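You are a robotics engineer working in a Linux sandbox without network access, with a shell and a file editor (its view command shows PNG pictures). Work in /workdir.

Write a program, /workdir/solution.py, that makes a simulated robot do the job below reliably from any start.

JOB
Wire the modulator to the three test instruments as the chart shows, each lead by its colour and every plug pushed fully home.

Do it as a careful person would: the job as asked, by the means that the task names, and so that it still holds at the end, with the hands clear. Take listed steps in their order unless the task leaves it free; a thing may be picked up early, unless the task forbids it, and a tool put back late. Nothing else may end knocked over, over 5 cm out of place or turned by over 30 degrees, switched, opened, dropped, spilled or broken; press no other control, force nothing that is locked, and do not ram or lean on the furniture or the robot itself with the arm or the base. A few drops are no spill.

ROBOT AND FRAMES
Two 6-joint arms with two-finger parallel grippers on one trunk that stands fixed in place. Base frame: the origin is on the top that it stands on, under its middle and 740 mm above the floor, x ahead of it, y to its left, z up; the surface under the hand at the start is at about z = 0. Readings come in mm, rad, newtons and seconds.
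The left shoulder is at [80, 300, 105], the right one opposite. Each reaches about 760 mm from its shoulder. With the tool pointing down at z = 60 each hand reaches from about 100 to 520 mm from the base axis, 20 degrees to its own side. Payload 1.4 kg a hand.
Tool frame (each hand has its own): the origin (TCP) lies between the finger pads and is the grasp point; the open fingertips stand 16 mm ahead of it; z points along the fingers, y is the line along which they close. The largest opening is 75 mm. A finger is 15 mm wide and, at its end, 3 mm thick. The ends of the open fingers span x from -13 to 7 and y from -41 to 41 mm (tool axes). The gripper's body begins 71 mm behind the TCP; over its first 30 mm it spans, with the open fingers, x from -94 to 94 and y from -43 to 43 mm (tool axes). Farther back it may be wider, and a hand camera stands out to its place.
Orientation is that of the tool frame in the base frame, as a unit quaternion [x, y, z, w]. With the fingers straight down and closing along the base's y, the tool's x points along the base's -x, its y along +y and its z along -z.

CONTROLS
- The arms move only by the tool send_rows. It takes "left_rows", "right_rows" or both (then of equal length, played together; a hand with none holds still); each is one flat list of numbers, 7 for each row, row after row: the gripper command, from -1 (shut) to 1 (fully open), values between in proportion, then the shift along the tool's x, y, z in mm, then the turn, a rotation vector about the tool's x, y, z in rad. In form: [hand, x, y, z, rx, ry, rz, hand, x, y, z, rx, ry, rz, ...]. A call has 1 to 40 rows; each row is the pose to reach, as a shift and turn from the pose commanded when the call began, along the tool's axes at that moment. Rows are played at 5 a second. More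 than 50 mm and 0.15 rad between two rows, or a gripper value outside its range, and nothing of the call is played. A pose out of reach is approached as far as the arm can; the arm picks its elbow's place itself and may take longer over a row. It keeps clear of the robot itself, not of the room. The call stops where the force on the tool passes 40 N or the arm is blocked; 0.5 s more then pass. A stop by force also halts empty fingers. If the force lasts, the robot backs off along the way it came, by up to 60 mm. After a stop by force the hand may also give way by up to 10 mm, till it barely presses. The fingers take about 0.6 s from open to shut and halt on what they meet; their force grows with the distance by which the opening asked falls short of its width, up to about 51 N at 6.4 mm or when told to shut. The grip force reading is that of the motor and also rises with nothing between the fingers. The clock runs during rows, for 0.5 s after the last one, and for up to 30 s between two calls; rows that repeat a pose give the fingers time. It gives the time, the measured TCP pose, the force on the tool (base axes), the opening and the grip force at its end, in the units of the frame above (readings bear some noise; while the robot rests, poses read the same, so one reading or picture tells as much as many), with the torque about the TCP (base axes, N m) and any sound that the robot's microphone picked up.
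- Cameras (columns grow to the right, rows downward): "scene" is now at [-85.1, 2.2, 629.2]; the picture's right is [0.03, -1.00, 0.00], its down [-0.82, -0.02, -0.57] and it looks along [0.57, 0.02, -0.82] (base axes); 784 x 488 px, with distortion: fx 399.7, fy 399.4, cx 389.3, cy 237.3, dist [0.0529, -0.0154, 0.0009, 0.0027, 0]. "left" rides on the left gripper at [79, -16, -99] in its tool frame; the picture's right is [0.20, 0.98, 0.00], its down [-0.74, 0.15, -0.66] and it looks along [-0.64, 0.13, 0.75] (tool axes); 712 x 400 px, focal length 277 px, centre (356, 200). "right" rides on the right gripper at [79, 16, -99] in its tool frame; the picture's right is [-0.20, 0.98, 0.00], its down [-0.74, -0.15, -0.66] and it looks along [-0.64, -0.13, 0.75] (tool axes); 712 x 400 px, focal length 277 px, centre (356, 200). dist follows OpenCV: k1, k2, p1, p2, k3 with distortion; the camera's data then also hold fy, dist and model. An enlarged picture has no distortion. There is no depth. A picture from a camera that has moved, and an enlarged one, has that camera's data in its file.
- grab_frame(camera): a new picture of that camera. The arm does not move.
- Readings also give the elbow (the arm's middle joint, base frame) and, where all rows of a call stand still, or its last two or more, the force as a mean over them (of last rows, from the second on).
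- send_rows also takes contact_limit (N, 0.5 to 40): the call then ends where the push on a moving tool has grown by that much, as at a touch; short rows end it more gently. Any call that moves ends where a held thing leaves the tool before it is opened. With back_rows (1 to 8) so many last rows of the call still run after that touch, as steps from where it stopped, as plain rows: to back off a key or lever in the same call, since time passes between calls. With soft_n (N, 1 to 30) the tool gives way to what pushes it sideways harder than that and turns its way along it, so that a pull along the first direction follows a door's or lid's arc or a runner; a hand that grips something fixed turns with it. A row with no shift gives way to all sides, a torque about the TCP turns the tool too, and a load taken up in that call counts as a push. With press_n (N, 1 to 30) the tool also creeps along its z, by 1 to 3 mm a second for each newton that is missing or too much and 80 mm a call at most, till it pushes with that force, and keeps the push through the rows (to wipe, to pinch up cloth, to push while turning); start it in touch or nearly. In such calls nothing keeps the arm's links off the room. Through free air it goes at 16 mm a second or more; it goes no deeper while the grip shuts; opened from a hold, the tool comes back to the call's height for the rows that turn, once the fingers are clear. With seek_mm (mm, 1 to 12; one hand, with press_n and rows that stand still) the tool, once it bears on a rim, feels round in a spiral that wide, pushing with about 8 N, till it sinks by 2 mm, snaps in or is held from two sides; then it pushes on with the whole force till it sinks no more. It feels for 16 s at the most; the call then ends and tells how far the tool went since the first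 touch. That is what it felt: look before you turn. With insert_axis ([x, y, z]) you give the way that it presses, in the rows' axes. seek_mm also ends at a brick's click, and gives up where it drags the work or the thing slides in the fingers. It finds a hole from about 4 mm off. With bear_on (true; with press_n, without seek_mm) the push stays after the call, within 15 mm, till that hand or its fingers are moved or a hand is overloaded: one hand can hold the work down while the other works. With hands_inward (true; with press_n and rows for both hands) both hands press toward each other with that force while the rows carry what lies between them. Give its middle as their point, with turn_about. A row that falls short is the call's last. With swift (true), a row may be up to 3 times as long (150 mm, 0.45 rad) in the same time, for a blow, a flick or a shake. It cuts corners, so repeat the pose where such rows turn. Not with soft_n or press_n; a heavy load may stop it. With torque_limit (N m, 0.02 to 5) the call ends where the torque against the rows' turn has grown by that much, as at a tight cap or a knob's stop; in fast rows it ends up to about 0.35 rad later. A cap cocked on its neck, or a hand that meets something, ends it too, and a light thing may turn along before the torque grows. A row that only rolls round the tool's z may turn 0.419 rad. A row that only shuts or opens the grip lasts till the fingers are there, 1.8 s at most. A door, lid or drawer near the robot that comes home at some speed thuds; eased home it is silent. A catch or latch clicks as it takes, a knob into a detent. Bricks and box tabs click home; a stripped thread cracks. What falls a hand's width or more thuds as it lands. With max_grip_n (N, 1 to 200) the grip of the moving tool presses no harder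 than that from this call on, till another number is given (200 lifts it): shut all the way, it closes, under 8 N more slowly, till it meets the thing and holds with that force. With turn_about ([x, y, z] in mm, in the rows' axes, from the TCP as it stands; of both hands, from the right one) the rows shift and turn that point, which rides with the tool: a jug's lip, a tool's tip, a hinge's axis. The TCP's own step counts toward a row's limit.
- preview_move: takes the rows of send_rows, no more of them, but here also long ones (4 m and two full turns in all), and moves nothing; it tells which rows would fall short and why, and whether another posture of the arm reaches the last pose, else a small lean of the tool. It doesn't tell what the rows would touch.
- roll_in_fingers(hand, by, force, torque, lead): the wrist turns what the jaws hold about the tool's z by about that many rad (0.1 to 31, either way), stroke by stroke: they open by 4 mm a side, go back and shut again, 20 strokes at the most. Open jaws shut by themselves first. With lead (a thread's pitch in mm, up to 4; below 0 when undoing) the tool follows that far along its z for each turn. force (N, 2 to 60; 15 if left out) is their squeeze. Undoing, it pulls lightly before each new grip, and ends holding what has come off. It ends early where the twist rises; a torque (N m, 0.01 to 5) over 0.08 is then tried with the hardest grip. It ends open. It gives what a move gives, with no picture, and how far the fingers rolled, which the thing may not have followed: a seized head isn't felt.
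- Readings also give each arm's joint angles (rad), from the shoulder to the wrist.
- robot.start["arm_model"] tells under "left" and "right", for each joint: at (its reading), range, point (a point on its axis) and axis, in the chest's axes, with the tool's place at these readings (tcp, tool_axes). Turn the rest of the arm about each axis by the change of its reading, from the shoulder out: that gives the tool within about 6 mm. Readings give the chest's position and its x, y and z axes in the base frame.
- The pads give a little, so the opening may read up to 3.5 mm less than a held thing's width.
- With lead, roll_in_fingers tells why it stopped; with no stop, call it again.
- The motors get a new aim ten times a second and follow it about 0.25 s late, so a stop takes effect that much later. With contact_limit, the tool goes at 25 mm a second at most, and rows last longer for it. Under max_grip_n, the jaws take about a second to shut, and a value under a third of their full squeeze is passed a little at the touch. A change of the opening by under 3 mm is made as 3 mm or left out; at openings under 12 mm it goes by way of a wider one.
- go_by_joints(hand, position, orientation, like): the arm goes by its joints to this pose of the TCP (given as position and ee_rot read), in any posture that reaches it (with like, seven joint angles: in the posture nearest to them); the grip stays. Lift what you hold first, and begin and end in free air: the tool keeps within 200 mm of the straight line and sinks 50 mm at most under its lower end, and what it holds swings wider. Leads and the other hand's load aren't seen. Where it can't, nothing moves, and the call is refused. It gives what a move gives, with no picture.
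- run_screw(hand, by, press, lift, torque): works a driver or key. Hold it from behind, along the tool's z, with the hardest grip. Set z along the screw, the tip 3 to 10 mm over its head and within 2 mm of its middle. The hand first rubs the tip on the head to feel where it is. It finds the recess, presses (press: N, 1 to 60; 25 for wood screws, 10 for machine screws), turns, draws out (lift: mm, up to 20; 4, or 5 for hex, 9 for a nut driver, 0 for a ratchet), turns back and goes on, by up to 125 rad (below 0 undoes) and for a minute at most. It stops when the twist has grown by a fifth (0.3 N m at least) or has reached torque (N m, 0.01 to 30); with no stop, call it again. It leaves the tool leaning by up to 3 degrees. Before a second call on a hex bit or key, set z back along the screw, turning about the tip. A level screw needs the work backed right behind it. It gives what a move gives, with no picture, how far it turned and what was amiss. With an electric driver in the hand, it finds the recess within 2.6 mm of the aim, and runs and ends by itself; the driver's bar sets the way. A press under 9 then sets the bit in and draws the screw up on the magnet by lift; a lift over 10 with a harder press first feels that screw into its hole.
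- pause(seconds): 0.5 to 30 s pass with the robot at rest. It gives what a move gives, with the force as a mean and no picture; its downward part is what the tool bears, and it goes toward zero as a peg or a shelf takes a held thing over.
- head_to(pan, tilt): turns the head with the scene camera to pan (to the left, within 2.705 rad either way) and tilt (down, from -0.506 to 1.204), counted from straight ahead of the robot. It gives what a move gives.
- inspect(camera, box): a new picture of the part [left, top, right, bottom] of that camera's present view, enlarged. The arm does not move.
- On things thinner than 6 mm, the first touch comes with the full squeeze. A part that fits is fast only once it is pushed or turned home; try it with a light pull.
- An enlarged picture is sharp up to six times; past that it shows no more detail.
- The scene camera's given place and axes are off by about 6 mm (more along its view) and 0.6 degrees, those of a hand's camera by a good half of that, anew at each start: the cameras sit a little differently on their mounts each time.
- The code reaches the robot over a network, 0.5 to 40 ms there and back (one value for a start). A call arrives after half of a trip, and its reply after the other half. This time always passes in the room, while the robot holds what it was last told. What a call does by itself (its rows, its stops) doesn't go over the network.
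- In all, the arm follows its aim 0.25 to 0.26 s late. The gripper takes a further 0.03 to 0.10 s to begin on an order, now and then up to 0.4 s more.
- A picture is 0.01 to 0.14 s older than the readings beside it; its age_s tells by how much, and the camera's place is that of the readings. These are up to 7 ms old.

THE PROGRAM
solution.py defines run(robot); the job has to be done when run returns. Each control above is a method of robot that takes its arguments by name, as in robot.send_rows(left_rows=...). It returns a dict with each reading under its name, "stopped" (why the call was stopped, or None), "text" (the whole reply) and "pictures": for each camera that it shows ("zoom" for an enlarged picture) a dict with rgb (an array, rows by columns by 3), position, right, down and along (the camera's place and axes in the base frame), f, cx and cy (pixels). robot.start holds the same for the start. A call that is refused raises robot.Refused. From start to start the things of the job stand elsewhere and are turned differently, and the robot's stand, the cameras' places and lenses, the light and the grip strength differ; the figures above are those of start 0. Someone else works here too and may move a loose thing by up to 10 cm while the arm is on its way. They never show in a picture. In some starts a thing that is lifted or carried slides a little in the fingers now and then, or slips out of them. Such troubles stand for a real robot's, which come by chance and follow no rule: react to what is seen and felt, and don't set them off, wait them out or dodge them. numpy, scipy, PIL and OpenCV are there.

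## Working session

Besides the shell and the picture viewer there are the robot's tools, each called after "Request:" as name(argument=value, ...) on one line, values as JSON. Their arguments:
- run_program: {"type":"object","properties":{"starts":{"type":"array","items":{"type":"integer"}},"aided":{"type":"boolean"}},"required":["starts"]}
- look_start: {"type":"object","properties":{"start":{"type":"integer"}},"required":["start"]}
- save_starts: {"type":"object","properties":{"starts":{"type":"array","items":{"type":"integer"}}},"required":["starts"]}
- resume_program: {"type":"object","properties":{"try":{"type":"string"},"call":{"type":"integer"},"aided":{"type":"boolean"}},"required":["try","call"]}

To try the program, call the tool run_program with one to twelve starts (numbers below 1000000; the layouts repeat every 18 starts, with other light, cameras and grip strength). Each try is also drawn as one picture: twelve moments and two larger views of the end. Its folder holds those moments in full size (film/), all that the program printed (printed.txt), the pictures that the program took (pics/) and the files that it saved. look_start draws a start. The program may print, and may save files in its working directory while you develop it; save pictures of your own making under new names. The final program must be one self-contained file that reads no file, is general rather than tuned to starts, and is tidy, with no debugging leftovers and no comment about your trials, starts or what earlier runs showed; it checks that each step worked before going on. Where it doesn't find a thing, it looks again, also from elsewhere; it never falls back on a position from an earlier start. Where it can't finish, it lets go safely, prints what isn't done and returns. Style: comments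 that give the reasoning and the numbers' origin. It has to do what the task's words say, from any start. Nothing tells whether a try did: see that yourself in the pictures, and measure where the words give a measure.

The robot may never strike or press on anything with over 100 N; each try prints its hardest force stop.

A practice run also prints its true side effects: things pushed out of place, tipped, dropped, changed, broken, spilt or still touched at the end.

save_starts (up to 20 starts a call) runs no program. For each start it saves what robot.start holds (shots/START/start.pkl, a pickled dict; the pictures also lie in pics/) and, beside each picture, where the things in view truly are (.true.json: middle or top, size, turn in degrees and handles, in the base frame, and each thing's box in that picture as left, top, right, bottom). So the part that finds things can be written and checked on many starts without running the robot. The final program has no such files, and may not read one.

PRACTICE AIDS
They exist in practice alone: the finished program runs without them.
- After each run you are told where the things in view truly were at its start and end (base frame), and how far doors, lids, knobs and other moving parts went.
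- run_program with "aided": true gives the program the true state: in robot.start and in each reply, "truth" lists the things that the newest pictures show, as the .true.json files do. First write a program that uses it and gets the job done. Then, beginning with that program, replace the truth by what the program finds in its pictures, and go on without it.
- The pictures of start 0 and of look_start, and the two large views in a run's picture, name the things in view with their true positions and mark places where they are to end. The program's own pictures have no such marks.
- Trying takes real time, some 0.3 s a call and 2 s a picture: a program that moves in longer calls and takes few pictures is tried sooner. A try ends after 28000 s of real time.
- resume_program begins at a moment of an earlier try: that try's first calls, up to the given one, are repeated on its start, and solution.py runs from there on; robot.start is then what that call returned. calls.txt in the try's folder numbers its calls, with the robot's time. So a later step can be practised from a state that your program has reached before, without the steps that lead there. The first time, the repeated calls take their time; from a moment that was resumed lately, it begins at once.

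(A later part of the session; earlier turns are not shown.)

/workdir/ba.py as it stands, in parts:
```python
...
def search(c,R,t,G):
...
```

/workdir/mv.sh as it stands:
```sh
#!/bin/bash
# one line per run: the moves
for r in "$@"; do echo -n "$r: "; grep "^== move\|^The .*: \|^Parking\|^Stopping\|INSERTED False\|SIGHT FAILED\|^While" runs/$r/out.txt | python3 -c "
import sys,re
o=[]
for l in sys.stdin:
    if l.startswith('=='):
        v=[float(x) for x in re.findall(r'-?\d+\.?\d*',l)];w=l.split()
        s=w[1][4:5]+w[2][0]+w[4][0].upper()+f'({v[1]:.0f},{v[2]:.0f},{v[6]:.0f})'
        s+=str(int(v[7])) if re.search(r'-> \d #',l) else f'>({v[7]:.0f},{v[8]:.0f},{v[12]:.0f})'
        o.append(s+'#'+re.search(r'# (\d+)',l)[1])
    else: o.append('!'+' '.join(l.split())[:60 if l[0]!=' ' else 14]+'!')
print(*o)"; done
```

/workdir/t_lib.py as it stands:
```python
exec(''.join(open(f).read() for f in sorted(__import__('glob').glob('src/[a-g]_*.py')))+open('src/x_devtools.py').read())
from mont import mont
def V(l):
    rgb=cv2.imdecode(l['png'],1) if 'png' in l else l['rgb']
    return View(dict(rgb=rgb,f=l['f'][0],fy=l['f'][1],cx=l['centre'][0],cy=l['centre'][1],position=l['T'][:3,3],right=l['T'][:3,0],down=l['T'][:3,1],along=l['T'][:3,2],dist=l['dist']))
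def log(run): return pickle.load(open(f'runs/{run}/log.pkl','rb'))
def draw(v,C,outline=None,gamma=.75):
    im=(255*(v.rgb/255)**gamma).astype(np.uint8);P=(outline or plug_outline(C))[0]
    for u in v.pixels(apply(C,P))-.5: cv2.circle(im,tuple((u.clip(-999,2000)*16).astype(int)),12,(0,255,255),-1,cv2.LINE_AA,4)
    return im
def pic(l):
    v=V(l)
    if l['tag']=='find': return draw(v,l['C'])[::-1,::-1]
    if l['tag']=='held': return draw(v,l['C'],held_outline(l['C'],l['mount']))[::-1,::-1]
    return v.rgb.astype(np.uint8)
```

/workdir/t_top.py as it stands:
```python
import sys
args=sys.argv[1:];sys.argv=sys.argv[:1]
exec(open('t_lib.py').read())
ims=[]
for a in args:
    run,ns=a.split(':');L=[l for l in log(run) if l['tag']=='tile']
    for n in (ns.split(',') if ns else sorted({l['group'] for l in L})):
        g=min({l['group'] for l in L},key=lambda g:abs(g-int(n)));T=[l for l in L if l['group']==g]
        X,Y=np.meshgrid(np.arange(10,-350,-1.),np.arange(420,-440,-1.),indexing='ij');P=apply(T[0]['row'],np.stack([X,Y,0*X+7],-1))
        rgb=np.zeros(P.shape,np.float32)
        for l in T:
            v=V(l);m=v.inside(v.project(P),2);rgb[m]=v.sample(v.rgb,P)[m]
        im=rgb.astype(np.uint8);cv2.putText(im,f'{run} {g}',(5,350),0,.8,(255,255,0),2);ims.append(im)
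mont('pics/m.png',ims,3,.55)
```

Request:
run_program(starts=[20,29,30,24,104,105,135,127,137,108,111,100])

```text
start 20: the program ran to its end; ended at 600 s after 542 calls; force stops 0; side effects: none; picture: runs/032_start20/film.png
truly, at the start (base frame, mm): yellow lead middle [255.0, -18.0, 4.0]; yellow plug middle [275.0, 216.0, 7.0], turned -17.0 degrees; yellow plug middle [276.0, -251.0, 7.0], turned -160.0 degrees; white lead middle [141.0, -33.0, 3.0]; white plug middle [173.0, 200.0, 7.0], turned -23.0 degrees; white plug middle [148.0, -268.0, 7.0], turned -163.0 degrees; red lead middle [309.0, -96.0, 3.0]; red plug middle [305.0, 137.0, 7.0], turned -14.0 degrees; red plug middle [350.0, -325.0, 7.0], turned -155.0 degrees; black lead middle [253.0, 13.0, 3.0]; black plug middle [220.0, 239.0, 7.0], turned -15.0 degrees; black plug middle [334.0, -206.0, 7.0], turned -148.0 degrees; reject tray middle [345.0, 415.0, 14.0], turned -90.0 degrees; red thumb nut middle [278.0, 542.0, 110.0], turned -90.0 degrees; spacer sleeve middle [278.0, 542.0, 85.0], turned -90.0 degrees; slotted guard middle [278.0, 600.0, 95.0], turned -90.0 degrees
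truly, at the end (base frame, mm): yellow lead middle [311.0, 98.0, 27.0]; yellow plug middle [388.0, 53.0, 40.0], turned -90.0 degrees; yellow plug middle [388.0, 232.0, 40.0], turned -90.0 degrees; white lead middle [268.0, 112.0, 31.0]; white plug middle [388.0, 95.0, 40.0], turned -90.0 degrees; white plug middle [388.0, 176.0, 40.0], turned -90.0 degrees; red lead middle [267.0, -74.0, 18.0]; red plug middle [386.0, 11.0, 40.0], turned -90.0 degrees; red plug middle [386.0, -153.0, 40.0], turned -90.0 degrees; black lead middle [269.0, -135.0, 23.0]; black plug middle [386.0, -31.0, 40.0], turned 38.0 degrees; black plug middle [386.0, -234.0, 40.0], turned 152.0 degrees; red thumb nut middle [278.0, 542.0, 110.0], turned -90.0 degrees; spacer sleeve middle [278.0, 542.0, 85.0], turned -90.0 degrees; new capacitor middle [230.0, 450.0, 29.0], turned -90.0 degrees; slotted guard middle [278.0, 600.0, 95.0], turned -90.0 degrees
8 1

start 29: the program ran to its end; ended at 526 s after 523 calls; force stops 0; side effects: none; picture: runs/032_start29/film.png
truly, at the start (base frame, mm): yellow lead middle [275.0, 87.0, 3.0]; yellow plug middle [346.0, 311.0, 7.0], turned -33.0 degrees; yellow plug middle [241.0, -146.0, 7.0], turned -173.0 degrees; white lead middle [136.0, 30.0, 3.0]; white plug middle [137.0, 265.0, 7.0], turned -15.0 degrees; white plug middle [174.0, -202.0, 7.0], turned -156.0 degrees; red lead middle [347.0, -79.0, 3.0]; red plug middle [366.0, 153.0, 7.0], turned -20.0 degrees; red plug middle [364.0, -311.0, 7.0], turned -160.0 degrees; black lead middle [205.0, 18.0, 3.0]; black plug middle [225.0, 250.0, 7.0], turned -20.0 degrees; black plug middle [222.0, -214.0, 7.0], turned -161.0 degrees; reject tray middle [345.0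, 415.0, 14.0], turned -90.0 degrees; red thumb nut middle [278.0, 542.0, 110.0], turned -90.0 degrees; slotted guard middle [278.0, 600.0, 95.0], turned -90.0 degrees; charger middle [310.0, 600.0, 56.0], turned -90.0 degrees
truly, at the end (base frame, mm): yellow lead middle [278.0, 123.0, 17.0]; yellow plug middle [388.0, 232.0, 40.0], turned -90.0 degrees; yellow plug middle [388.0, 53.0, 40.0], turned -90.0 degrees; white lead middle [268.0, 154.0, 29.0]; white plug middle [388.0, 95.0, 40.0], turned -90.0 degrees; white plug middle [388.0, 176.0, 40.0], turned -90.0 degrees; red lead middle [267.0, -71.0, 19.0]; red plug middle [386.0, 11.0, 40.0], turned -90.0 degrees; red plug middle [386.0, -153.0, 40.0], turned -90.0 degrees; black lead middle [271.0, -135.0, 18.0]; black plug middle [386.0, -31.0, 40.0], turned -90.0 degrees; black plug middle [386.0, -234.0, 40.0], turned -90.0 degrees; red thumb nut middle [278.0, 542.0, 110.0], turned -90.0 degrees; spacer sleeve middle [278.0, 542.0, 85.0], turned -90.0 degrees; new capacitor middle [230.0, 450.0, 29.0], turned -90.0 degrees; slotted guard middle [278.0, 600.0, 95.0], turned -90.0 degrees
8 0

start 30: the program ran to its end; ended at 1147 s after 1293 calls; force stops 0; side effects: none; picture: runs/032_start30/film.png
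truly, at the start (base frame, mm): yellow lead middle [263.0, -165.0, 3.0]; yellow plug middle [301.0, 67.0, 7.0], turned -25.0 degrees; yellow plug middle [262.0, -400.0, 7.0], turned -165.0 degrees; white lead middle [142.0, -189.0, 3.0]; white plug middle [112.0, 44.0, 7.0], turned -8.0 degrees; red lead middle [208.0, -2.0, 3.0]; red plug middle [178.0, 229.0, 7.0], turned -7.0 degrees; red plug middle [285.0, -221.0, 7.0], turned -142.0 degrees; black lead middle [133.0, -36.0, 3.0]; black plug middle [126.0, 196.0, 7.0], turned -14.0 degrees; black plug middle [177.0, -264.0, 7.0], turned -154.0 degrees; reject tray middle [295.0, 365.0, 14.0], turned -90.0 degrees; wiring chart middle [545.0, -94.0, 133.0], turned -90.0 degrees; red thumb nut middle [228.0, 492.0, 110.0], turned -90.0 degrees; spacer sleeve middle [228.0, 492.0, 85.0], turned -90.0 degrees; charger leaflet middle [534.0, 550.0, 133.0], turned -90.0 degrees
truly, at the end (base frame, mm): yellow lead middle [238.0, 121.0, 22.0]; yellow plug middle [338.0, 3.0, 40.0], turned -90.0 degrees; yellow plug middle [338.0, 182.0, 40.0], turned -90.0 degrees; white lead middle [228.0, 42.0, 29.0]; white plug middle [338.0, 126.0, 40.0], turned -90.0 degrees; white plug middle [338.0, 45.0, 40.0], turned -91.0 degrees; red lead middle [217.0, -126.0, 19.0]; red plug middle [336.0, -39.0, 40.0], turned -90.0 degrees; red plug middle [336.0, -203.0, 40.0], turned -90.0 degrees; black lead middle [199.0, -172.0, 10.0]; black plug middle [336.0, -81.0, 40.0], turned -90.0 degrees; black plug middle [279.0, -304.0, 7.0], turned -98.0 degrees; red thumb nut middle [228.0, 492.0, 110.0], turned -90.0 degrees; spacer sleeve middle [228.0, 492.0, 85.0], turned -90.0 degrees; slotted guard middle [228.0, 550.0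, 95.0], turned -90.0 degrees; regulator board middle [228.0, 550.0, 79.0], turned -90.0 degrees
7 5

start 24: the program ran to its end; ended at 474 s after 457 calls; force stops 1, the hardest at 40 N; side effects: none; picture: runs/032_start24/film.png
truly, at the start (base frame, mm): yellow lead middle [308.0, 100.0, 3.0]; yellow plug middle [316.0, 334.0, 7.0], turned -19.0 degrees; yellow plug middle [336.0, -135.0, 7.0], turned -164.0 degrees; white lead middle [147.0, 107.0, 3.0]; white plug middle [213.0, 333.0, 7.0], turned -31.0 degrees; white plug middle [119.0, -126.0, 7.0], turned -172.0 degrees; red lead middle [287.0, -2.0, 3.0]; red plug middle [281.0, 225.0, 7.0], turned -26.0 degrees; red plug middle [356.0, -225.0, 7.0], turned -152.0 degrees; black lead middle [225.0, -50.0, 3.0]; black plug middle [207.0, 182.0, 7.0], turned -11.0 degrees; black plug middle [279.0, -276.0, 7.0], turned -151.0 degrees; reject tray middle [345.0, 465.0, 14.0], turned -90.0 degrees; new capacitor middle [230.0, 500.0, 29.0], turned -90.0 degrees; capacitor holder middle [230.0, 500.0, 6.0], turned -90.0 degrees; red thumb nut middle [278.0, 592.0, 110.0], turned -90.0 degrees
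truly, at the end (base frame, mm): yellow lead middle [268.0, 184.0, 18.0]; yellow plug middle [388.0, 282.0, 40.0], turned -90.0 degrees; yellow plug middle [388.0, 103.0, 40.0], turned -91.0 degrees; white lead middle [263.0, 190.0, 19.0]; white plug middle [387.0, 226.0, 40.0], turned -90.0 degrees; white plug middle [388.0, 145.0, 40.0], turned -90.0 degrees; red lead middle [266.0, -21.0, 19.0]; red plug middle [386.0, 61.0, 40.0], turned -90.0 degrees; red plug middle [386.0, -103.0, 40.0], turned -90.0 degrees; black lead middle [271.0, -86.0, 18.0]; black plug middle [386.0, 19.0, 40.0], turned -90.0 degrees; black plug middle [386.0, -184.0, 40.0], turned -90.0 degrees; red thumb nut middle [278.0, 592.0, 110.0], turned -90.0 degrees; new capacitor middle [230.0, 500.0, 29.0], turned -90.0 degrees; spacer sleeve middle [278.0, 592.0, 85.0], turned -90.0 degrees; reject tray middle [345.0, 465.0, 14.0], turned -90.0 degrees
8 0

start 104: the program ran to its end; ended at 556 s after 543 calls; force stops 0; side effects: none; picture: runs/032_start104/film.png
truly, at the start (base frame, mm): yellow lead middle [380.0, -104.0, 4.0]; yellow plug middle [432.0, 125.0, 7.0], turned -28.0 degrees; yellow plug middle [382.0, -337.0, 7.0], turned -164.0 degrees; white lead middle [345.0, 29.0, 3.0]; white plug middle [353.0, 264.0, 7.0], turned -17.0 degrees; white plug middle [376.0, -204.0, 7.0], turned -157.0 degrees; red lead middle [394.0, -41.0, 3.0]; red plug middle [407.0, 191.0, 7.0], turned -20.0 degrees; red plug middle [417.0, -273.0, 7.0], turned -159.0 degrees; black lead middle [216.0, 67.0, 3.0]; black plug middle [211.0, 300.0, 7.0], turned -14.0 degrees; black plug middle [257.0, -161.0, 7.0], turned -155.0 degrees; reject tray middle [395.0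, 415.0, 14.0], turned -90.0 degrees; capacitor holder middle [280.0, 450.0, 6.0], turned -90.0 degrees; slotted guard middle [328.0, 600.0, 95.0], turned -90.0 degrees; regulator board middle [328.0, 600.0, 79.0], turned -90.0 degrees
truly, at the end (base frame, mm): yellow lead middle [332.0, 114.0, 23.0]; yellow plug middle [438.0, 53.0, 40.0], turned -90.0 degrees; yellow plug middle [437.0, 232.0, 40.0], turned -90.0 degrees; white lead middle [334.0, 89.0, 20.0]; white plug middle [438.0, 176.0, 40.0], turned -90.0 degrees; white plug middle [438.0, 95.0, 40.0], turned -90.0 degrees; red lead middle [319.0, -67.0, 19.0]; red plug middle [436.0, 11.0, 40.0], turned -90.0 degrees; red plug middle [436.0, -153.0, 40.0], turned -90.0 degrees; black lead middle [320.0, -134.0, 18.0]; black plug middle [436.0, -31.0, 40.0], turned -90.0 degrees; black plug middle [436.0, -234.0, 40.0], turned -90.0 degrees; red thumb nut middle [328.0, 542.0, 110.0], turned -90.0 degrees; spacer sleeve middle [328.0, 542.0, 85.0], turned -90.0 degrees; new capacitor middle [280.0, 450.0, 29.0], turned -90.0 degrees; slotted guard middle [328.0, 600.0, 95.0], turned -90.0 degrees
8 0

start 105: the program ran to its end; ended at 703 s after 783 calls; force stops 0; side effects: none; picture: runs/032_start105/film.png
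truly, at the start (base frame, mm): yellow lead middle [262.0, -135.0, 4.0]; yellow plug middle [218.0, 87.0, 7.0], turned -20.0 degrees; yellow plug middle [362.0, -349.0, 7.0], turned -144.0 degrees; white lead middle [152.0, -68.0, 3.0]; white plug middle [182.0, 165.0, 7.0], turned -23.0 degrees; white plug middle [159.0, -303.0, 7.0], turned -163.0 degrees; red lead middle [289.0, -24.0, 4.0]; red plug middle [318.0, 203.0, 7.0], turned -24.0 degrees; red plug middle [290.0, -252.0, 7.0], turned -155.0 degrees; black lead middle [238.0, 19.0, 3.0]; black plug middle [271.0, 247.0, 7.0], turned -11.0 degrees; black plug middle [236.0, -206.0, 7.0], turned -157.0 degrees; reject tray middle [345.0, 415.0, 14.0], turned -90.0 degrees; red thumb nut middle [278.0, 542.0, 110.0], turned -90.0 degrees; spacer sleeve middle [278.0, 542.0, 85.0], turned -90.0 degrees; wiring chart middle [602.0, -47.0, 133.0], turned -90.0 degrees
truly, at the end (base frame, mm): yellow lead middle [284.0, 103.0, 16.0]; yellow plug middle [388.0, 232.0, 40.0], turned -89.0 degrees; yellow plug middle [388.0, 53.0, 40.0], turned -89.0 degrees; white lead middle [278.0, 173.0, 21.0]; white plug middle [388.0, 95.0, 40.0], turned -90.0 degrees; white plug middle [388.0, 176.0, 40.0], turned -90.0 degrees; red lead middle [273.0, -94.0, 19.0]; red plug middle [386.0, 11.0, 41.0], turned -90.0 degrees; red plug middle [386.0, -153.0, 40.0], turned -90.0 degrees; black lead middle [270.0, -133.0, 19.0]; black plug middle [386.0, -31.0, 40.0], turned -90.0 degrees; black plug middle [385.0, -234.0, 40.0], turned -89.0 degrees; red thumb nut middle [278.0, 542.0, 110.0], turned -90.0 degrees; spacer sleeve middle [278.0, 542.0, 85.0], turned -90.0 degrees; new capacitor middle [230.0, 450.0, 29.0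], turned -90.0 degrees; slotted guard middle [278.0, 600.0, 95.0], turned -90.0 degrees
8 0

start 135: the program ran to its end; ended at 867 s after 844 calls; force stops 0; side effects: none; picture: runs/032_start135/film.png
truly, at the start (base frame, mm): yellow lead middle [261.0, -61.0, 3.0]; yellow plug middle [304.0, 167.0, 7.0], turned -32.0 degrees; yellow plug middle [281.0, -295.0, 7.0], turned -160.0 degrees; white lead middle [99.0, 85.0, 4.0]; white plug middle [154.0, 313.0, 7.0], turned -26.0 degrees; white plug middle [95.0, -146.0, 7.0], turned -158.0 degrees; red lead middle [254.0, 65.0, 4.0]; red plug middle [294.0, 293.0, 7.0], turned -22.0 degrees; red plug middle [242.0, -162.0, 7.0], turned -159.0 degrees; black lead middle [117.0, -3.0, 3.0]; black plug middle [-19.0, 138.0, 10.0], turned -77.0 degrees; black plug middle [174.0, -225.0, 8.0], turned -72.0 degrees; reject tray middle [295.0, 465.0, 14.0], turned -90.0 degrees; wiring chart middle [550.0, -52.0, 133.0], turned -89.0 degrees; new capacitor middle [180.0, 500.0, 29.0], turned -90.0 degrees; capacitor holder middle [180.0, 500.0, 6.0], turned -90.0 degrees
truly, at the end (base frame, mm): yellow lead middle [228.0, 11.0, 16.0]; yellow plug middle [338.0, 103.0, 40.0], turned -90.0 degrees; yellow plug middle [212.0, -126.0, 8.0], turned -126.0 degrees; white lead middle [216.0, 183.0, 19.0]; white plug middle [338.0, 226.0, 40.0], turned -11.0 degrees; white plug middle [338.0, 145.0, 40.0], turned -97.0 degrees; red lead middle [245.0, -127.0, 3.0]; red plug middle [222.0, 100.0, 7.0], turned -18.0 degrees; red plug middle [268.0, -360.0, 7.0], turned -170.0 degrees; black lead middle [125.0, -206.0, 4.0]; black plug middle [70.0, 21.0, 8.0], turned -75.0 degrees;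 black plug middle [180.0, -435.0, 9.0], turned -73.0 degrees; red thumb nut middle [228.0, 592.0, 110.0], turned -90.0 degrees; spacer sleeve middle [228.0, 592.0, 85.0], turned -90.0 degrees; reject tray middle [295.0, 465.0, 14.0], turned -90.0 degrees; new capacitor middle [180.0, 500.0, 29.0], turned -90.0 degrees
3 8

start 127: the program ran to its end; ended at 477 s after 489 calls; force stops 0; side effects: none; picture: runs/032_start127/film.png
truly, at the start (base frame, mm): yellow lead middle [305.0, 103.0, 3.0]; yellow plug middle [332.0, 337.0, 7.0], turned -22.0 degrees; yellow plug middle [317.0, -131.0, 7.0], turned -162.0 degrees; white lead middle [175.0, 120.0, 3.0]; white plug middle [197.0, 354.0, 7.0], turned -21.0 degrees; white plug middle [191.0, -114.0, 7.0], turned -161.0 degrees; red lead middle [345.0, 10.0, 3.0]; red plug middle [361.0, 243.0, 7.0], turned -19.0 degrees; red plug middle [366.0, -221.0, 7.0], turned -159.0 degrees; black lead middle [230.0, 41.0, 3.0]; black plug middle [232.0, 273.0, 7.0], turned -16.0 degrees; black plug middle [265.0, -189.0, 7.0], turned -156.0 degrees; reject tray middle [395.0, 465.0, 14.0], turned -90.0 degrees; red thumb nut middle [328.0, 592.0, 110.0], turned -90.0 degrees; spacer sleeve middle [328.0, 592.0, 85.0], turned -90.0 degrees; slotted guard middle [328.0, 650.0, 95.0], turned -90.0 degrees
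truly, at the end (base frame, mm): yellow lead middle [318.0, 187.0, 18.0]; yellow plug middle [438.0, 282.0, 40.0], turned -90.0 degrees; yellow plug middle [438.0, 103.0, 40.0], turned -90.0 degrees; white lead middle [313.0, 188.0, 20.0]; white plug middle [438.0, 226.0, 40.0], turned -90.0 degrees; white plug middle [438.0, 145.0, 40.0], turned -90.0 degrees; red lead middle [322.0, -42.0, 19.0]; red plug middle [436.0, 61.0, 40.0], turned -90.0 degrees; red plug middle [436.0, -103.0, 40.0], turned -90.0 degrees; black lead middle [320.0, -83.0, 19.0]; black plug middle [436.0, 19.0, 40.0], turned -90.0 degrees; black plug middle [436.0, -184.0, 40.0], turned -90.0 degrees; red thumb nut middle [328.0, 592.0, 110.0], turned -90.0 degrees; new capacitor middle [280.0, 500.0, 29.0], turned -90.0 degrees; spacer sleeve middle [328.0, 592.0, 85.0], turned -90.0 degrees; capacitor holder middle [280.0, 500.0, 6.0], turned -90.0 degrees
8 0

start 137: the program ran to its end; ended at 668 s after 735 calls; force stops 0; side effects: none; picture: runs/032_start137/film.png
truly, at the start (base frame, mm): yellow lead middle [275.0, 87.0, 3.0]; yellow plug middle [346.0, 311.0, 7.0], turned -33.0 degrees; yellow plug middle [241.0, -146.0, 7.0], turned -173.0 degrees; white lead middle [136.0, 30.0, 3.0]; white plug middle [137.0, 265.0, 7.0], turned -15.0 degrees; white plug middle [174.0, -202.0, 7.0], turned -156.0 degrees; red lead middle [347.0, -79.0, 3.0]; red plug middle [366.0, 153.0, 7.0], turned -20.0 degrees; red plug middle [364.0, -311.0, 7.0], turned -160.0 degrees; black lead middle [205.0, 18.0, 3.0]; black plug middle [225.0, 250.0, 7.0], turned -20.0 degrees; black plug middle [222.0, -214.0, 7.0], turned -161.0 degrees; reject tray middle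 [345.0, 415.0, 14.0], turned -90.0 degrees; red thumb nut middle [278.0, 542.0, 110.0], turned -90.0 degrees; spacer sleeve middle [278.0, 542.0, 85.0], turned -90.0 degrees; slotted guard middle [278.0, 600.0, 95.0], turned -90.0 degrees
truly, at the end (base frame, mm): yellow lead middle [281.0, 111.0, 17.0]; yellow plug middle [388.0, 232.0, 40.0], turned -90.0 degrees; yellow plug middle [388.0, 53.0, 40.0], turned -89.0 degrees; white lead middle [267.0, 115.0, 19.0]; white plug middle [388.0, 176.0, 40.0], turned -90.0 degrees; white plug middle [388.0, 95.0, 40.0], turned -90.0 degrees; red lead middle [282.0, -106.0, 16.0]; red plug middle [386.0, 11.0, 40.0], turned -90.0 degrees; red plug middle [386.0, -153.0, 40.0], turned -89.0 degrees; black lead middle [281.0, -158.0, 21.0]; black plug middle [386.0, -31.0, 40.0], turned -90.0 degrees; black plug middle [386.0, -234.0, 40.0], turned -90.0 degrees; red thumb nut middle [278.0, 542.0, 110.0], turned -90.0 degrees; spacer sleeve middle [278.0, 542.0, 85.0], turned -90.0 degrees; new capacitor middle [230.0, 450.0, 29.0], turned -90.0 degrees; slotted guard middle [278.0, 600.0, 95.0], turned -90.0 degrees
8 2

start 108: the program ran to its end; ended at 539 s after 509 calls; force stops 0; side effects: none; picture: runs/032_start108/film.png
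truly, at the start (base frame, mm): yellow lead middle [322.0, -64.0, 3.0]; yellow plug middle [400.0, 158.0, 7.0], turned -34.0 degrees; yellow plug middle [280.0, -293.0, 7.0], turned -172.0 degrees; white lead middle [178.0, 93.0, 3.0]; white plug middle [249.0, 317.0, 7.0], turned -33.0 degrees; white plug middle [145.0, -140.0, 7.0], turned -173.0 degrees; red lead middle [326.0, 89.0, 3.0]; red plug middle [360.0, 318.0, 7.0], turned -22.0 degrees; red plug middle [361.0, -131.0, 7.0], turned -143.0 degrees; black lead middle [290.0, -24.0, 4.0]; black plug middle [280.0, 208.0, 7.0], turned -14.0 degrees; black plug middle [332.0, -255.0, 7.0], turned -159.0 degrees; reject tray middle [395.0, 465.0, 14.0], turned -90.0 degrees; capacitor holder middle [280.0, 500.0, 6.0], turned -90.0 degrees; red thumb nut middle [328.0, 592.0, 110.0], turned -90.0 degrees; spacer sleeve middle [328.0, 592.0, 85.0], turned -90.0 degrees
truly, at the end (base frame, mm): yellow lead middle [321.0, 172.0, 22.0]; yellow plug middle [437.0, 282.0, 40.0], turned -90.0 degrees; yellow plug middle [438.0, 103.0, 40.0], turned -90.0 degrees; white lead middle [314.0, 185.0, 18.0]; white plug middle [438.0, 226.0, 40.0], turned -90.0 degrees; white plug middle [438.0, 145.0, 40.0], turned -90.0 degrees; red lead middle [318.0, -30.0, 19.0]; red plug middle [436.0, 61.0, 40.0], turned -90.0 degrees; red plug middle [436.0, -103.0, 40.0], turned -90.0 degrees; black lead middle [321.0, -85.0, 18.0]; black plug middle [436.0, 19.0, 39.0], turned -90.0 degrees; black plug middle [436.0, -184.0, 40.0], turned -90.0 degrees; red thumb nut middle [328.0, 592.0, 110.0], turned -90.0 degrees; new capacitor middle [280.0, 500.0, 29.0], turned -90.0 degrees; spacer sleeve middle [328.0, 592.0,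 85.0], turned -90.0 degrees; capacitor holder middle [280.0, 500.0, 6.0], turned -90.0 degrees
8 1

start 111: the program ran to its end; ended at 1214 s after 1348 calls; force stops 0; side effects: none; picture: runs/032_start111/film.png
truly, at the start (base frame, mm): yellow lead middle [386.0, -128.0, 3.0]; yellow plug middle [406.0, 106.0, 7.0], turned -20.0 degrees; yellow plug middle [404.0, -363.0, 7.0], turned -160.0 degrees; white lead middle [348.0, 10.0, 4.0]; white plug middle [325.0, 244.0, 7.0], turned -6.0 degrees; white plug middle [405.0, -219.0, 7.0], turned -152.0 degrees; red lead middle [364.0, -53.0, 4.0]; red plug middle [372.0, 178.0, 7.0], turned -11.0 degrees; red plug middle [394.0, -271.0, 9.0], turned -138.0 degrees; black lead middle [234.0, -63.0, 3.0]; black plug middle [244.0, 169.0, 7.0], turned -18.0 degrees; black plug middle [261.0, -294.0, 7.0], turned -158.0 degrees; reject tray middle [395.0, 365.0, 14.0], turned -90.0 degrees; new capacitor middle [280.0, 400.0, 29.0], turned -90.0 degrees; capacitor holder middle [280.0, 400.0, 6.0], turned -90.0 degrees; spacer sleeve middle [328.0, 492.0, 85.0], turned -90.0 degrees
truly, at the end (base frame, mm): yellow lead middle [399.0, 62.0, 30.0]; yellow plug middle [438.0, 3.0, 40.0], turned -90.0 degrees; yellow plug middle [438.0, 182.0, 40.0], turned -90.0 degrees; white lead middle [360.0, 34.0, 28.0]; white plug middle [437.0, 45.0, 40.0], turned -90.0 degrees; white plug middle [438.0, 126.0, 40.0], turned -90.0 degrees; red lead middle [320.0, -135.0, 19.0]; red plug middle [436.0, -39.0, 40.0], turned -106.0 degrees; red plug middle [435.0, -203.0, 40.0], turned -89.0 degrees; black lead middle [340.0, -137.0, 26.0]; black plug middle [435.0, -80.0, 40.0], turned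 -93.0 degrees; black plug middle [436.0, -284.0, 40.0], turned -89.0 degrees; red thumb nut middle [328.0, 492.0, 110.0], turned -90.0 degrees; spacer sleeve middle [328.0, 492.0, 85.0], turned -90.0 degrees; slotted guard middle [328.0, 550.0, 95.0], turned -90.0 degrees; new capacitor middle [280.0, 400.0, 29.0], turned -90.0 degrees
8 5

start 100: the program ran to its end; ended at 923 s after 828 calls; force stops 0; side effects: none; picture: runs/032_start100/film.png
truly, at the start (base frame, mm): yellow lead middle [213.0, 94.0, 3.0]; yellow plug middle [269.0, 322.0, 7.0], turned -29.0 degrees; yellow plug middle [194.0, -140.0, 7.0], turned -169.0 degrees; white lead middle [118.0, 14.0, 3.0]; white plug middle [132.0, 249.0, 7.0], turned -19.0 degrees; white plug middle [142.0, -219.0, 7.0], turned -159.0 degrees; red lead middle [230.0, -46.0, 3.0]; red plug middle [257.0, 186.0, 7.0], turned -22.0 degrees; red plug middle [239.0, -278.0, 7.0], turned -162.0 degrees; black lead middle [166.0, 9.0, 3.0]; black plug middle [176.0, 241.0, 7.0], turned -18.0 degrees; black plug middle [193.0, -222.0, 7.0], turned -158.0 degrees; reject tray middle [295.0, 465.0, 14.0], turned -90.0 degrees; wiring chart middle [558.0, 39.0, 133.0], turned -90.0 degrees; new capacitor middle [180.0, 500.0, 29.0], turned -90.0 degrees; capacitor holder middle [180.0, 500.0, 6.0], turned -90.0 degrees
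truly, at the end (base frame, mm): yellow lead middle [206.0, 55.0, 11.0]; yellow plug middle [338.0, 103.0, 40.0], turned 8.0 degrees; yellow plug middle [286.0, -77.0, 9.0], turned -50.0 degrees; white lead middle [259.0, 117.0, 26.0]; white plug middle [338.0, 226.0, 40.0], turned 90.0 degrees; white plug middle [338.0, 145.0, 40.0], turned 90.0 degrees; red lead middle [239.0, -111.0, 11.0]; red plug middle [336.0, 61.0, 40.0], turned -90.0 degrees; red plug middle [234.0, -341.0, 7.0], turned -166.0 degrees; black lead middle [191.0, -58.0, 10.0]; black plug middle [334.0, 19.0, 40.0], turned -89.0 degrees; black plug middle [182.0, -264.0, 7.0], turned -162.0 degrees; red thumb nut middle [228.0, 592.0, 110.0], turned -90.0 degrees; spacer sleeve middle [228.0, 592.0, 85.0], turned -90.0 degrees; reject tray middle [295.0, 465.0, 14.0], turned -90.0 degrees; new capacitor middle [180.0, 500.0, 29.0], turned -90.0 degrees
5 8
```

```bash
cd /workdir; ./mv.sh 032_start100 032_start135 032_start30 032_start111; for s in 20 24 105 137 108; do ./mv.sh 032_start$s | grep -o '^[0-9_a-z]*:\|![^!]*!' | tr '\n' ' '; echo; done
```

```text
032_start100: TrR(244,-281,-72)>(246,-441,-70)#60 TbR(196,-224,-64)>(206,-441,-70)#93 yL(271,321,61)0#110 !The yellow plug: out of reach! yL(268,323,57)0#131 !The yellow plug: out of reach! CwR(125,-159,99)>(186,-302,113)#187 wL(155,105,103)>(282,269,54)#221 wL(285,274,75)1#238 bR(186,28,80)5#286 CyL(232,268,-105)>(282,339,-122)#327 TyR(224,-60,-83)>(185,-282,-81)#361 yR(249,170,89)3#379 yL(195,-282,-90)0#434 !The yellow plug: out of reach! wL(210,-175,-111)2#457 CyR(222,-152,-77)>(224,-101,-88)#512 rR(252,31,75)4#531 CyL(170,40,-94)>(183,158,-95)#575 CyL(176,65,-78)>(182,238,-91)#599 yL(185,74,-113)0#619 !The yellow plug: out of reach!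 yL(183,76,-104)0#644 !The yellow plug: out of reach! yL(181,74,-101)>(204,-31,-72)#688 yL(209,-29,-84)0#709 !The yellow plug: out of reach! yL(208,-28,-83)0#734 !The yellow plug: out of reach! yL(209,-28,-81)>(284,-81,-36)#778 yL(292,-78,-52)0#799 !The yellow plug: out of reach! yL(290,-78,-52)0#824 !Stopping dev cap!
032_start135: TrR(250,-168,-68)>(208,-445,-80)#70 TbR(181,-232,-70)>(188,-445,-70)#108 yR(314,159,63)3#128 CwR(86,-101,97)>(188,-285,119)#223 wL(159,130,90)>(288,265,54)#261 wL(294,266,60)1#285 wL(202,-168,-90)2#335 yR(288,-305,-63)>(188,-260,-72)#394 yL(187,-266,-92)0#413 !The yellow plug: out of reach! yL(193,-262,-120)0#436 !The yellow plug: out of reach! CyR(232,-234,-122)>(268,-185,-127)#472 CrR(221,-275,72)>(288,-425,108)#493 yR(245,-217,-154)>(188,-185,-126)#529 yR(193,-191,-162)>(228,-235,-90)#556 yR(236,-232,-130)>(188,-210,-108)#587 yL(192,-210,-142)0#606 !The yellow plug: out of reach! yL(188,-202,-131)0#629 !The yellow plug: out of reach! yR(199,-201,-178)>(188,-135,-108)#664 yL(188,-134,-122)0#683 !The yellow plug: the plug sits badly in the fingers! yR(186,-131,-43)>(208,-185,-36)#728 yL(208,-180,-32)0#747 !The yellow plug: out of reach! yL(215,-152,-30)0#770 !The yellow plug: out of reach! yL(212,-143,-31)0#793 !The yellow plug: out of reach! yL(219,-131,-33)>(188,-160,-36)#840 !Stopping dev cap!
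032_start30: TrR(280,-221,-52)>(215,-538,-82)#51 TbR(170,-264,-61)>(275,-538,-55)#83 yR(295,66,67)3#97 wR(106,42,83)1#137 yR(256,-404,-74)>(274,-278,-72)#186 yR(290,-287,-19)>(274,-228,-54)#209 yR(283,-230,-2)>(274,-178,-36)#232 yR(282,-178,14)>(274,-103,-18)#256 wR(172,-261,-75)>(274,-278,-54)#291 wR(278,-278,-60)2#307 yR(277,-17,73)>(173,96,0)#371 yL(199,106,45)>(233,172,18)#414 yL(234,166,30)0#433 rR(219,-70,78)4#478 bR(153,-80,95)5#520 rR(225,-449,-77)7#563 bR(261,-482,-65)8#605 !The black plug: out of reach! bR(260,-483,-65)8#632 !The black plug: out of reach! bR(259,-482,-64)>(274,-353,-54)#669 bR(278,-350,-27)8#692 !The black plug: out of reach! bR(278,-350,-24)8#719 !The black plug: out of reach! bR(277,-351,-24)>(274,-303,-18)#749 CbR(169,-138,-141)>(194,-98,-126)#786 bR(272,-306,-3)>(274,-353,18)#816 bR(277,-355,1)>(274,-303,-18)#844 bR(271,-304,-3)>(274,-353,18)#875 bR(276,-355,2)>(274,-303,-18)#905 bR(272,-303,-3)>(274,-353,18)#936 !The black plug: out of reach! bR(272,-303,-4)>(274,-353,18)#958 bR(277,-355,1)>(274,-303,-18)#986 bR(274,-303,-5)>(274,-353,18)#1016 bR(278,-356,3)>(274,-303,-18)#1046 bR(273,-303,-4)>(274,-353,18)#1076 bR(276,-356,1)>(274,-303,-18)#1104 bR(273,-303,-5)>(274,-353,18)#1134 bR(278,-355,-0)>(274,-303,-18)#1162 bR(272,-303,-5)>(274,-353,18)#1192 bR(278,-355,3)>(274,-303,-18)#1222 bR(273,-302,-6)>(274,-353,18)#1252 bR(278,-356,2)>(274,-303,-18)#1281
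032_start111: TbR(271,-296,-64)>(336,-520,-59)#63 TrR(410,-277,-48)>(376,-540,-77)#88 bR(269,-57,82)5#111 CyR(391,-290,97)>(336,-540,78)#159 yR(407,-150,75)3#181 wR(348,108,77)2#241 yR(377,-419,-82)>(216,-256,-108)#303 CyR(326,-83,-84)>(315,20,-82)#343 yL(260,-249,-112)0#368 CwL(338,-22,-107)>(315,120,-80)#422 CwL(332,18,-40)>(355,180,-88)#452 CwL(366,50,-60)>(295,179,-60)#481 CbL(227,10,-93)>(235,39,-90)#512 wL(398,75,2)1#537 !INSERTED False! !INSERTED False! !INSERTED False! !The white plug: the plug does not go in! wL(402,74,7)1#683 !The white plug: the plug is not where it was seen! wL(402,74,6)>(275,194,18)#703 !The white plug: the plug is not where it was seen! rR(367,-298,65)4#723 wR(403,74,7)>(275,194,18)#768 wL(271,191,45)1#796 !The white plug: the plug sits badly in the fingers! CwL(274,82,17)>(235,39,56)#832 wL(261,131,64)>(315,194,36)#874 CwL(328,131,171)>(375,-80,103)#938 !The white cord: the fingers did not close on it alone! wR(299,146,128)>(375,194,36)#969 wL(378,190,75)>(315,194,18)#1009 wR(301,179,113)>(355,194,18)#1049 wL(363,202,70)1#1070 rR(337,-444,-72)7#1134 bR(148,-20,-109)>(216,-256,-36)#1202 bR(222,-259,-79)>(296,-331,-54)#1244 bR(291,-321,-65)8#1267 bR(450,-285,0)8#1322
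032_start20: !The black plug: the plug sits badly in the fingers! 
032_start24: 
032_start105: !INSERTED False! 
032_start137: !The black plug: out of reach! !The black plug: out of reach! 
032_start108: !The red plug: it has slipped! 
```

```bash
cd /workdir && for s in 100 135 30 137; do echo $s; grep "out of reach" runs/032_start$s/replies.txt | python3 -c "
import sys,re
for l in list(sys.stdin)[:4]:
    print(l[:l.index('::')][:100],re.search(r'_position: (\[.*?\])',l)[1],re.search(r'joint angles: (\[.*?\])',l)[1],l[l.index('out of reach')+48:][:100])"; done; grep -A12 "== move yellow.*# 110" runs/032_start100/out.txt | cut -c1-170
```

```text
100
#122 send_rows {'left_rows': (12, [-1.0, -34.1, 0.77, 17.45, -0.0, -0.53, 0.02])}  [258.5, 280.8, 59.4] [0.091, -0.518, 0.0, 2.482, 0.745, 1.587, 0.084] row 7 (row 7: the arm would meet the robot's body; short by 1.0 mm and 0.122 rad)

#143 send_rows {'left_rows': (12, [-1.0, -34.05, 0.85, 18.14, -0.0, -0.55, 0.02])}  [259.0, 281.9, 58.0] [0.094, -0.517, 0.0, 2.487, 0.737, 1.599, 0.087] row 6 (row 6: the arm would meet the robot's body; short by 0.0 mm and 0.052 rad)

#446 send_rows {'left_rows': (12, [-1.0, -30.77, 0.82, 16.91, -0.0, -0.53, 0.01])}  [254.6, 282.9, 55.6] [0.096, -0.483, 0.0, 2.47, 0.771, 1.602, 0.094] row 6 (row 6: the arm would meet the robot's body; short by 1.0 mm and 0.07 rad)

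#631 send_rows {'left_rows': (13, [-1.0, -32.16, 0.62, 15.73, -0.0, -0.6, 0.01])}  [257.5, 282.2, 57.2] [0.098, -0.51, 0.0, 2.484, 0.747, 1.606, 0.096] row 6 (row 6: the arm would meet the robot's body; short by 1.0 mm and 0.052 rad)

135
#425 send_rows {'left_rows': (12, [-1.0, -30.56, 0.13, 6.64, -0.0, -0.54, 0.01])}  [255.5, 279.1, 63.7] [0.101, -0.546, 0.0, 2.482, 0.764, 1.587, 0.089] row 6 (row 6: the arm would meet the robot's body; short by 3.0 mm and 0.122 rad)

#450 send_rows {'left_rows': (14, [-1.0, -39.03, -11.57, 13.94, -0.0, -0.69, 0.02])}  [250.6, 287.0, 61.5] [0.049, -0.487, 0.0, 2.443, 0.819, 1.559, 0.044] row 5 (row 5: the arm would meet the robot's body; short by 3.0 mm and 0.122 rad)

#618 send_rows {'left_rows': (14, [-1.0, -32.08, 0.21, 10.77, -0.0, -0.71, 0.02])}  [259.3, 278.6, 60.8] [0.11, -0.559, 0.0, 2.506, 0.723, 1.6, 0.096] row 6 (row 6: the arm would meet the robot's body; short by 2.0 mm and 0.105 rad)

#643 send_rows {'left_rows': (14, [-1.0, -26.41, -0.42, 16.95, -0.0, -0.71, 0.02])}  [258.0, 279.5, 58.0] [0.099, -0.534, 0.0, 2.499, 0.731, 1.592, 0.094] row 5 (row 5: the arm would meet the robot's body; short by 1.0 mm and 0.052 rad)

30
#617 send_rows {'right_rows': (12, [-1.0, -36.35, 0.31, 8.47, -0.0, -0.54, 0.01])}  [260.3, -282.3, 66.3] [0.126, -0.567, 0.0, 2.491, 0.738, 1.646, 0.105] row 6 (row 6: the arm would meet the robot's body; short by 2.0 mm and 0.105 rad)

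#644 send_rows {'right_rows': (12, [-1.0, -38.35, 0.28, 9.25, -0.0, -0.54, 0.01])}  [262.4, -284.4, 65.2] [0.108, -0.576, 0.0, 2.503, 0.717, 1.632, 0.089] row 6 (row 6: the arm would meet the robot's body; short by 2.0 mm and 0.087 rad)

#704 send_rows {'right_rows': (12, [-1.0, -36.31, 0.34, 8.62, -0.0, -0.55, 0.01])}  [260.5, -283.1, 65.7] [0.124, -0.578, 0.0, 2.501, 0.728, 1.646, 0.106] row 6 (row 6: the arm would meet the robot's body; short by 3.0 mm and 0.105 rad)

#730 send_rows {'right_rows': (12, [-1.0, -36.59, 0.32, 8.43, -0.0, -0.55, 0.01])}  [261.9, -283.0, 67.3] [0.119, -0.586, 0.0, 2.501, 0.721, 1.641, 0.103] row 6 (row 6: the arm would meet the robot's body; short by 2.0 mm and 0.087 rad)

137
#87 send_rows {'right_rows': (6, [-0.2, 23.38, 0.05, 38.71, 0.02, -0.0, 0.04])}  [219.4, -210.7, 60.3] [0.791, -0.141, 0.0, 2.246, 1.328, 2.101, 2.056] row 3 (row 3: joint 6 at its end (1 is at the shoulder); short by 12.0 mm and 0.017 rad)

#122 send_rows {'right_rows': (6, [-0.2, 22.47, -2.57, 39.19, 0.02, -0.0, 0.03])}  [221.2, -213.3, 48.1] [0.773, -0.131, 0.0, 2.286, 1.271, 2.101, 2.051] row 4 (row 4: joint 6 at its end (1 is at the shoulder); short by 12.0 mm and 0.017 rad)

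== move yellow 1.0 left [271.4 321.    7. ] [ 0.   0.  61.1] -> 0 # 110 t 108.5
   find [ 2.8  1.4 -2.5] [-1.3 -3.2 -0. ] 0.83 # 112
   find [-0.6 -1.   0.2] [1.1 1.  0.3] 0.82 # 114
   picked [ 2.2  0.3 -2.8] [0.  0.  0.2] 12.7 [-1.3  0.2  3.4]
   held [10.5 -0.1  3.2] [-0.3 12.3  0.1] 0.62 # 121
   measured [-3.   0.1 -0. ] [ 0.  -0.9  0. ] True
The yellow plug: out of reach
     open [-69.   66.1 -34.6] [ 0.4 -1.1 61.1] F [ 0.2 -1.1  5.6] # 125
seats
loose y[ 198. -137.]/-81/1.00 y[268. 323.]/57/1.00 w[135. 247.]/74/0.91 w[ 147. -220.]/-69/0.86 r[249.  30.]/75/0.98 r[ 248. -437.]/-66/0.82 b[ 207. -437.]/-71/0.91 b[185
  cpu 1.4 # 131
== move yellow 1.0 left [268.4 322.6   7. ] [ 0.   0.  57.3] -> 0 # 131 t 141.0
   find [ 3.6  2.2 -2.2] [-1.  -3.1  0.5] 0.79 # 133
```

```bash
cd /workdir && python3 t_top.py 032_start111:60,110,240,302,421,536,682,831,1201; ./brief.sh 032_start111 | sed -n '/== white.*# 537/,/# 683/p' | cut -c1-130; grep "^seats" runs/032_start111/out.txt | tail -5
```

```text
== white 0.88 left [397.9 74.6] 2.2° -> 1 # 537 t 551.3
find [-1.1 -4.6 15.3] [42.1 -11.5 -0.9] 0.52 # 539
find [-1.3 2 2.7] [-0.7 -3 2.4] 0.48 # 541
find [-7.3 -0.4 8.8] [17.5 -0.2 3.8] 0.46 # 542
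picked [-7.6 -5.1 13] -1.5° 14.6 [-1.9 1.8 0.2]
measured NONE
measured NONE
measured NONE
pushed False [12.1 0.9 -6.7] [0.9 1.7 -0.7] F [-2.5 0 -2] # 582
comes away True [5.8 0.4 -1.9] [0.5 0.6 -0.2] F [2.9 -2.1 -0.9] # 584
INSERTED False [-10.1 -3.4 3.6] [-0.3 -1.6 -0] F [2.9 -1.7 0.2] # 585
measured NONE
measured NONE
measured NONE
pushed False [12.5 2.2 -4.1] [0.7 1.2 -0.5] F [-2.7 0.1 0.2] # 621
comes away True [-3.2 0.8 -7.3] [0.5 2.3 -0.5] F [3.1 -1.7 -0.1] # 623
INSERTED False [-20.6 -1.8 -2] [0.3 1 -1.1] F [4.2 -1 -0.3] # 624
measured NONE
measured NONE
measured NONE
pushed False [12.7 0.6 -4.3] [0.9 1.3 -0.6] F [-2.8 0.6 -0.3] # 662
comes away True [-1.4 2 -6.4] [0.5 2 -0.3] F [3 -1.7 -0.3] # 664
INSERTED False [-17.1 -1.7 -1.5] [0.1 0.6 -0.3] F [2.8 -0.2 -0.1] # 665
The white plug: the plug does not go in
loose(4) r[298 -485]/-105/0.27 b[184 -16]/-97/0.93 # 682
== white 0.72 left [402.4 74.4] 6.9° -> 1 # 683 t 680.6
seats 5:0.9 3:0.0 2:1.3 0:0.1 4:-0.2 1:0.4 7:0.7
seats 5:1.0 3:-0.0 2:1.3 0:0.1 4:-0.2 1:0.4 7:0.7
seats 5:1.0 3:0.0 2:1.3 0:0.1 4:-0.2 1:0.4 7:0.7
seats 5:1.0 3:0.0 2:1.3 0:0.1 4:-0.2 1:0.5 7:0.7 8:1.8
seats 5:1.0 3:0.0 2:1.3 0:0.1 4:-0.2 1:0.5 7:0.7 8:0.9
```

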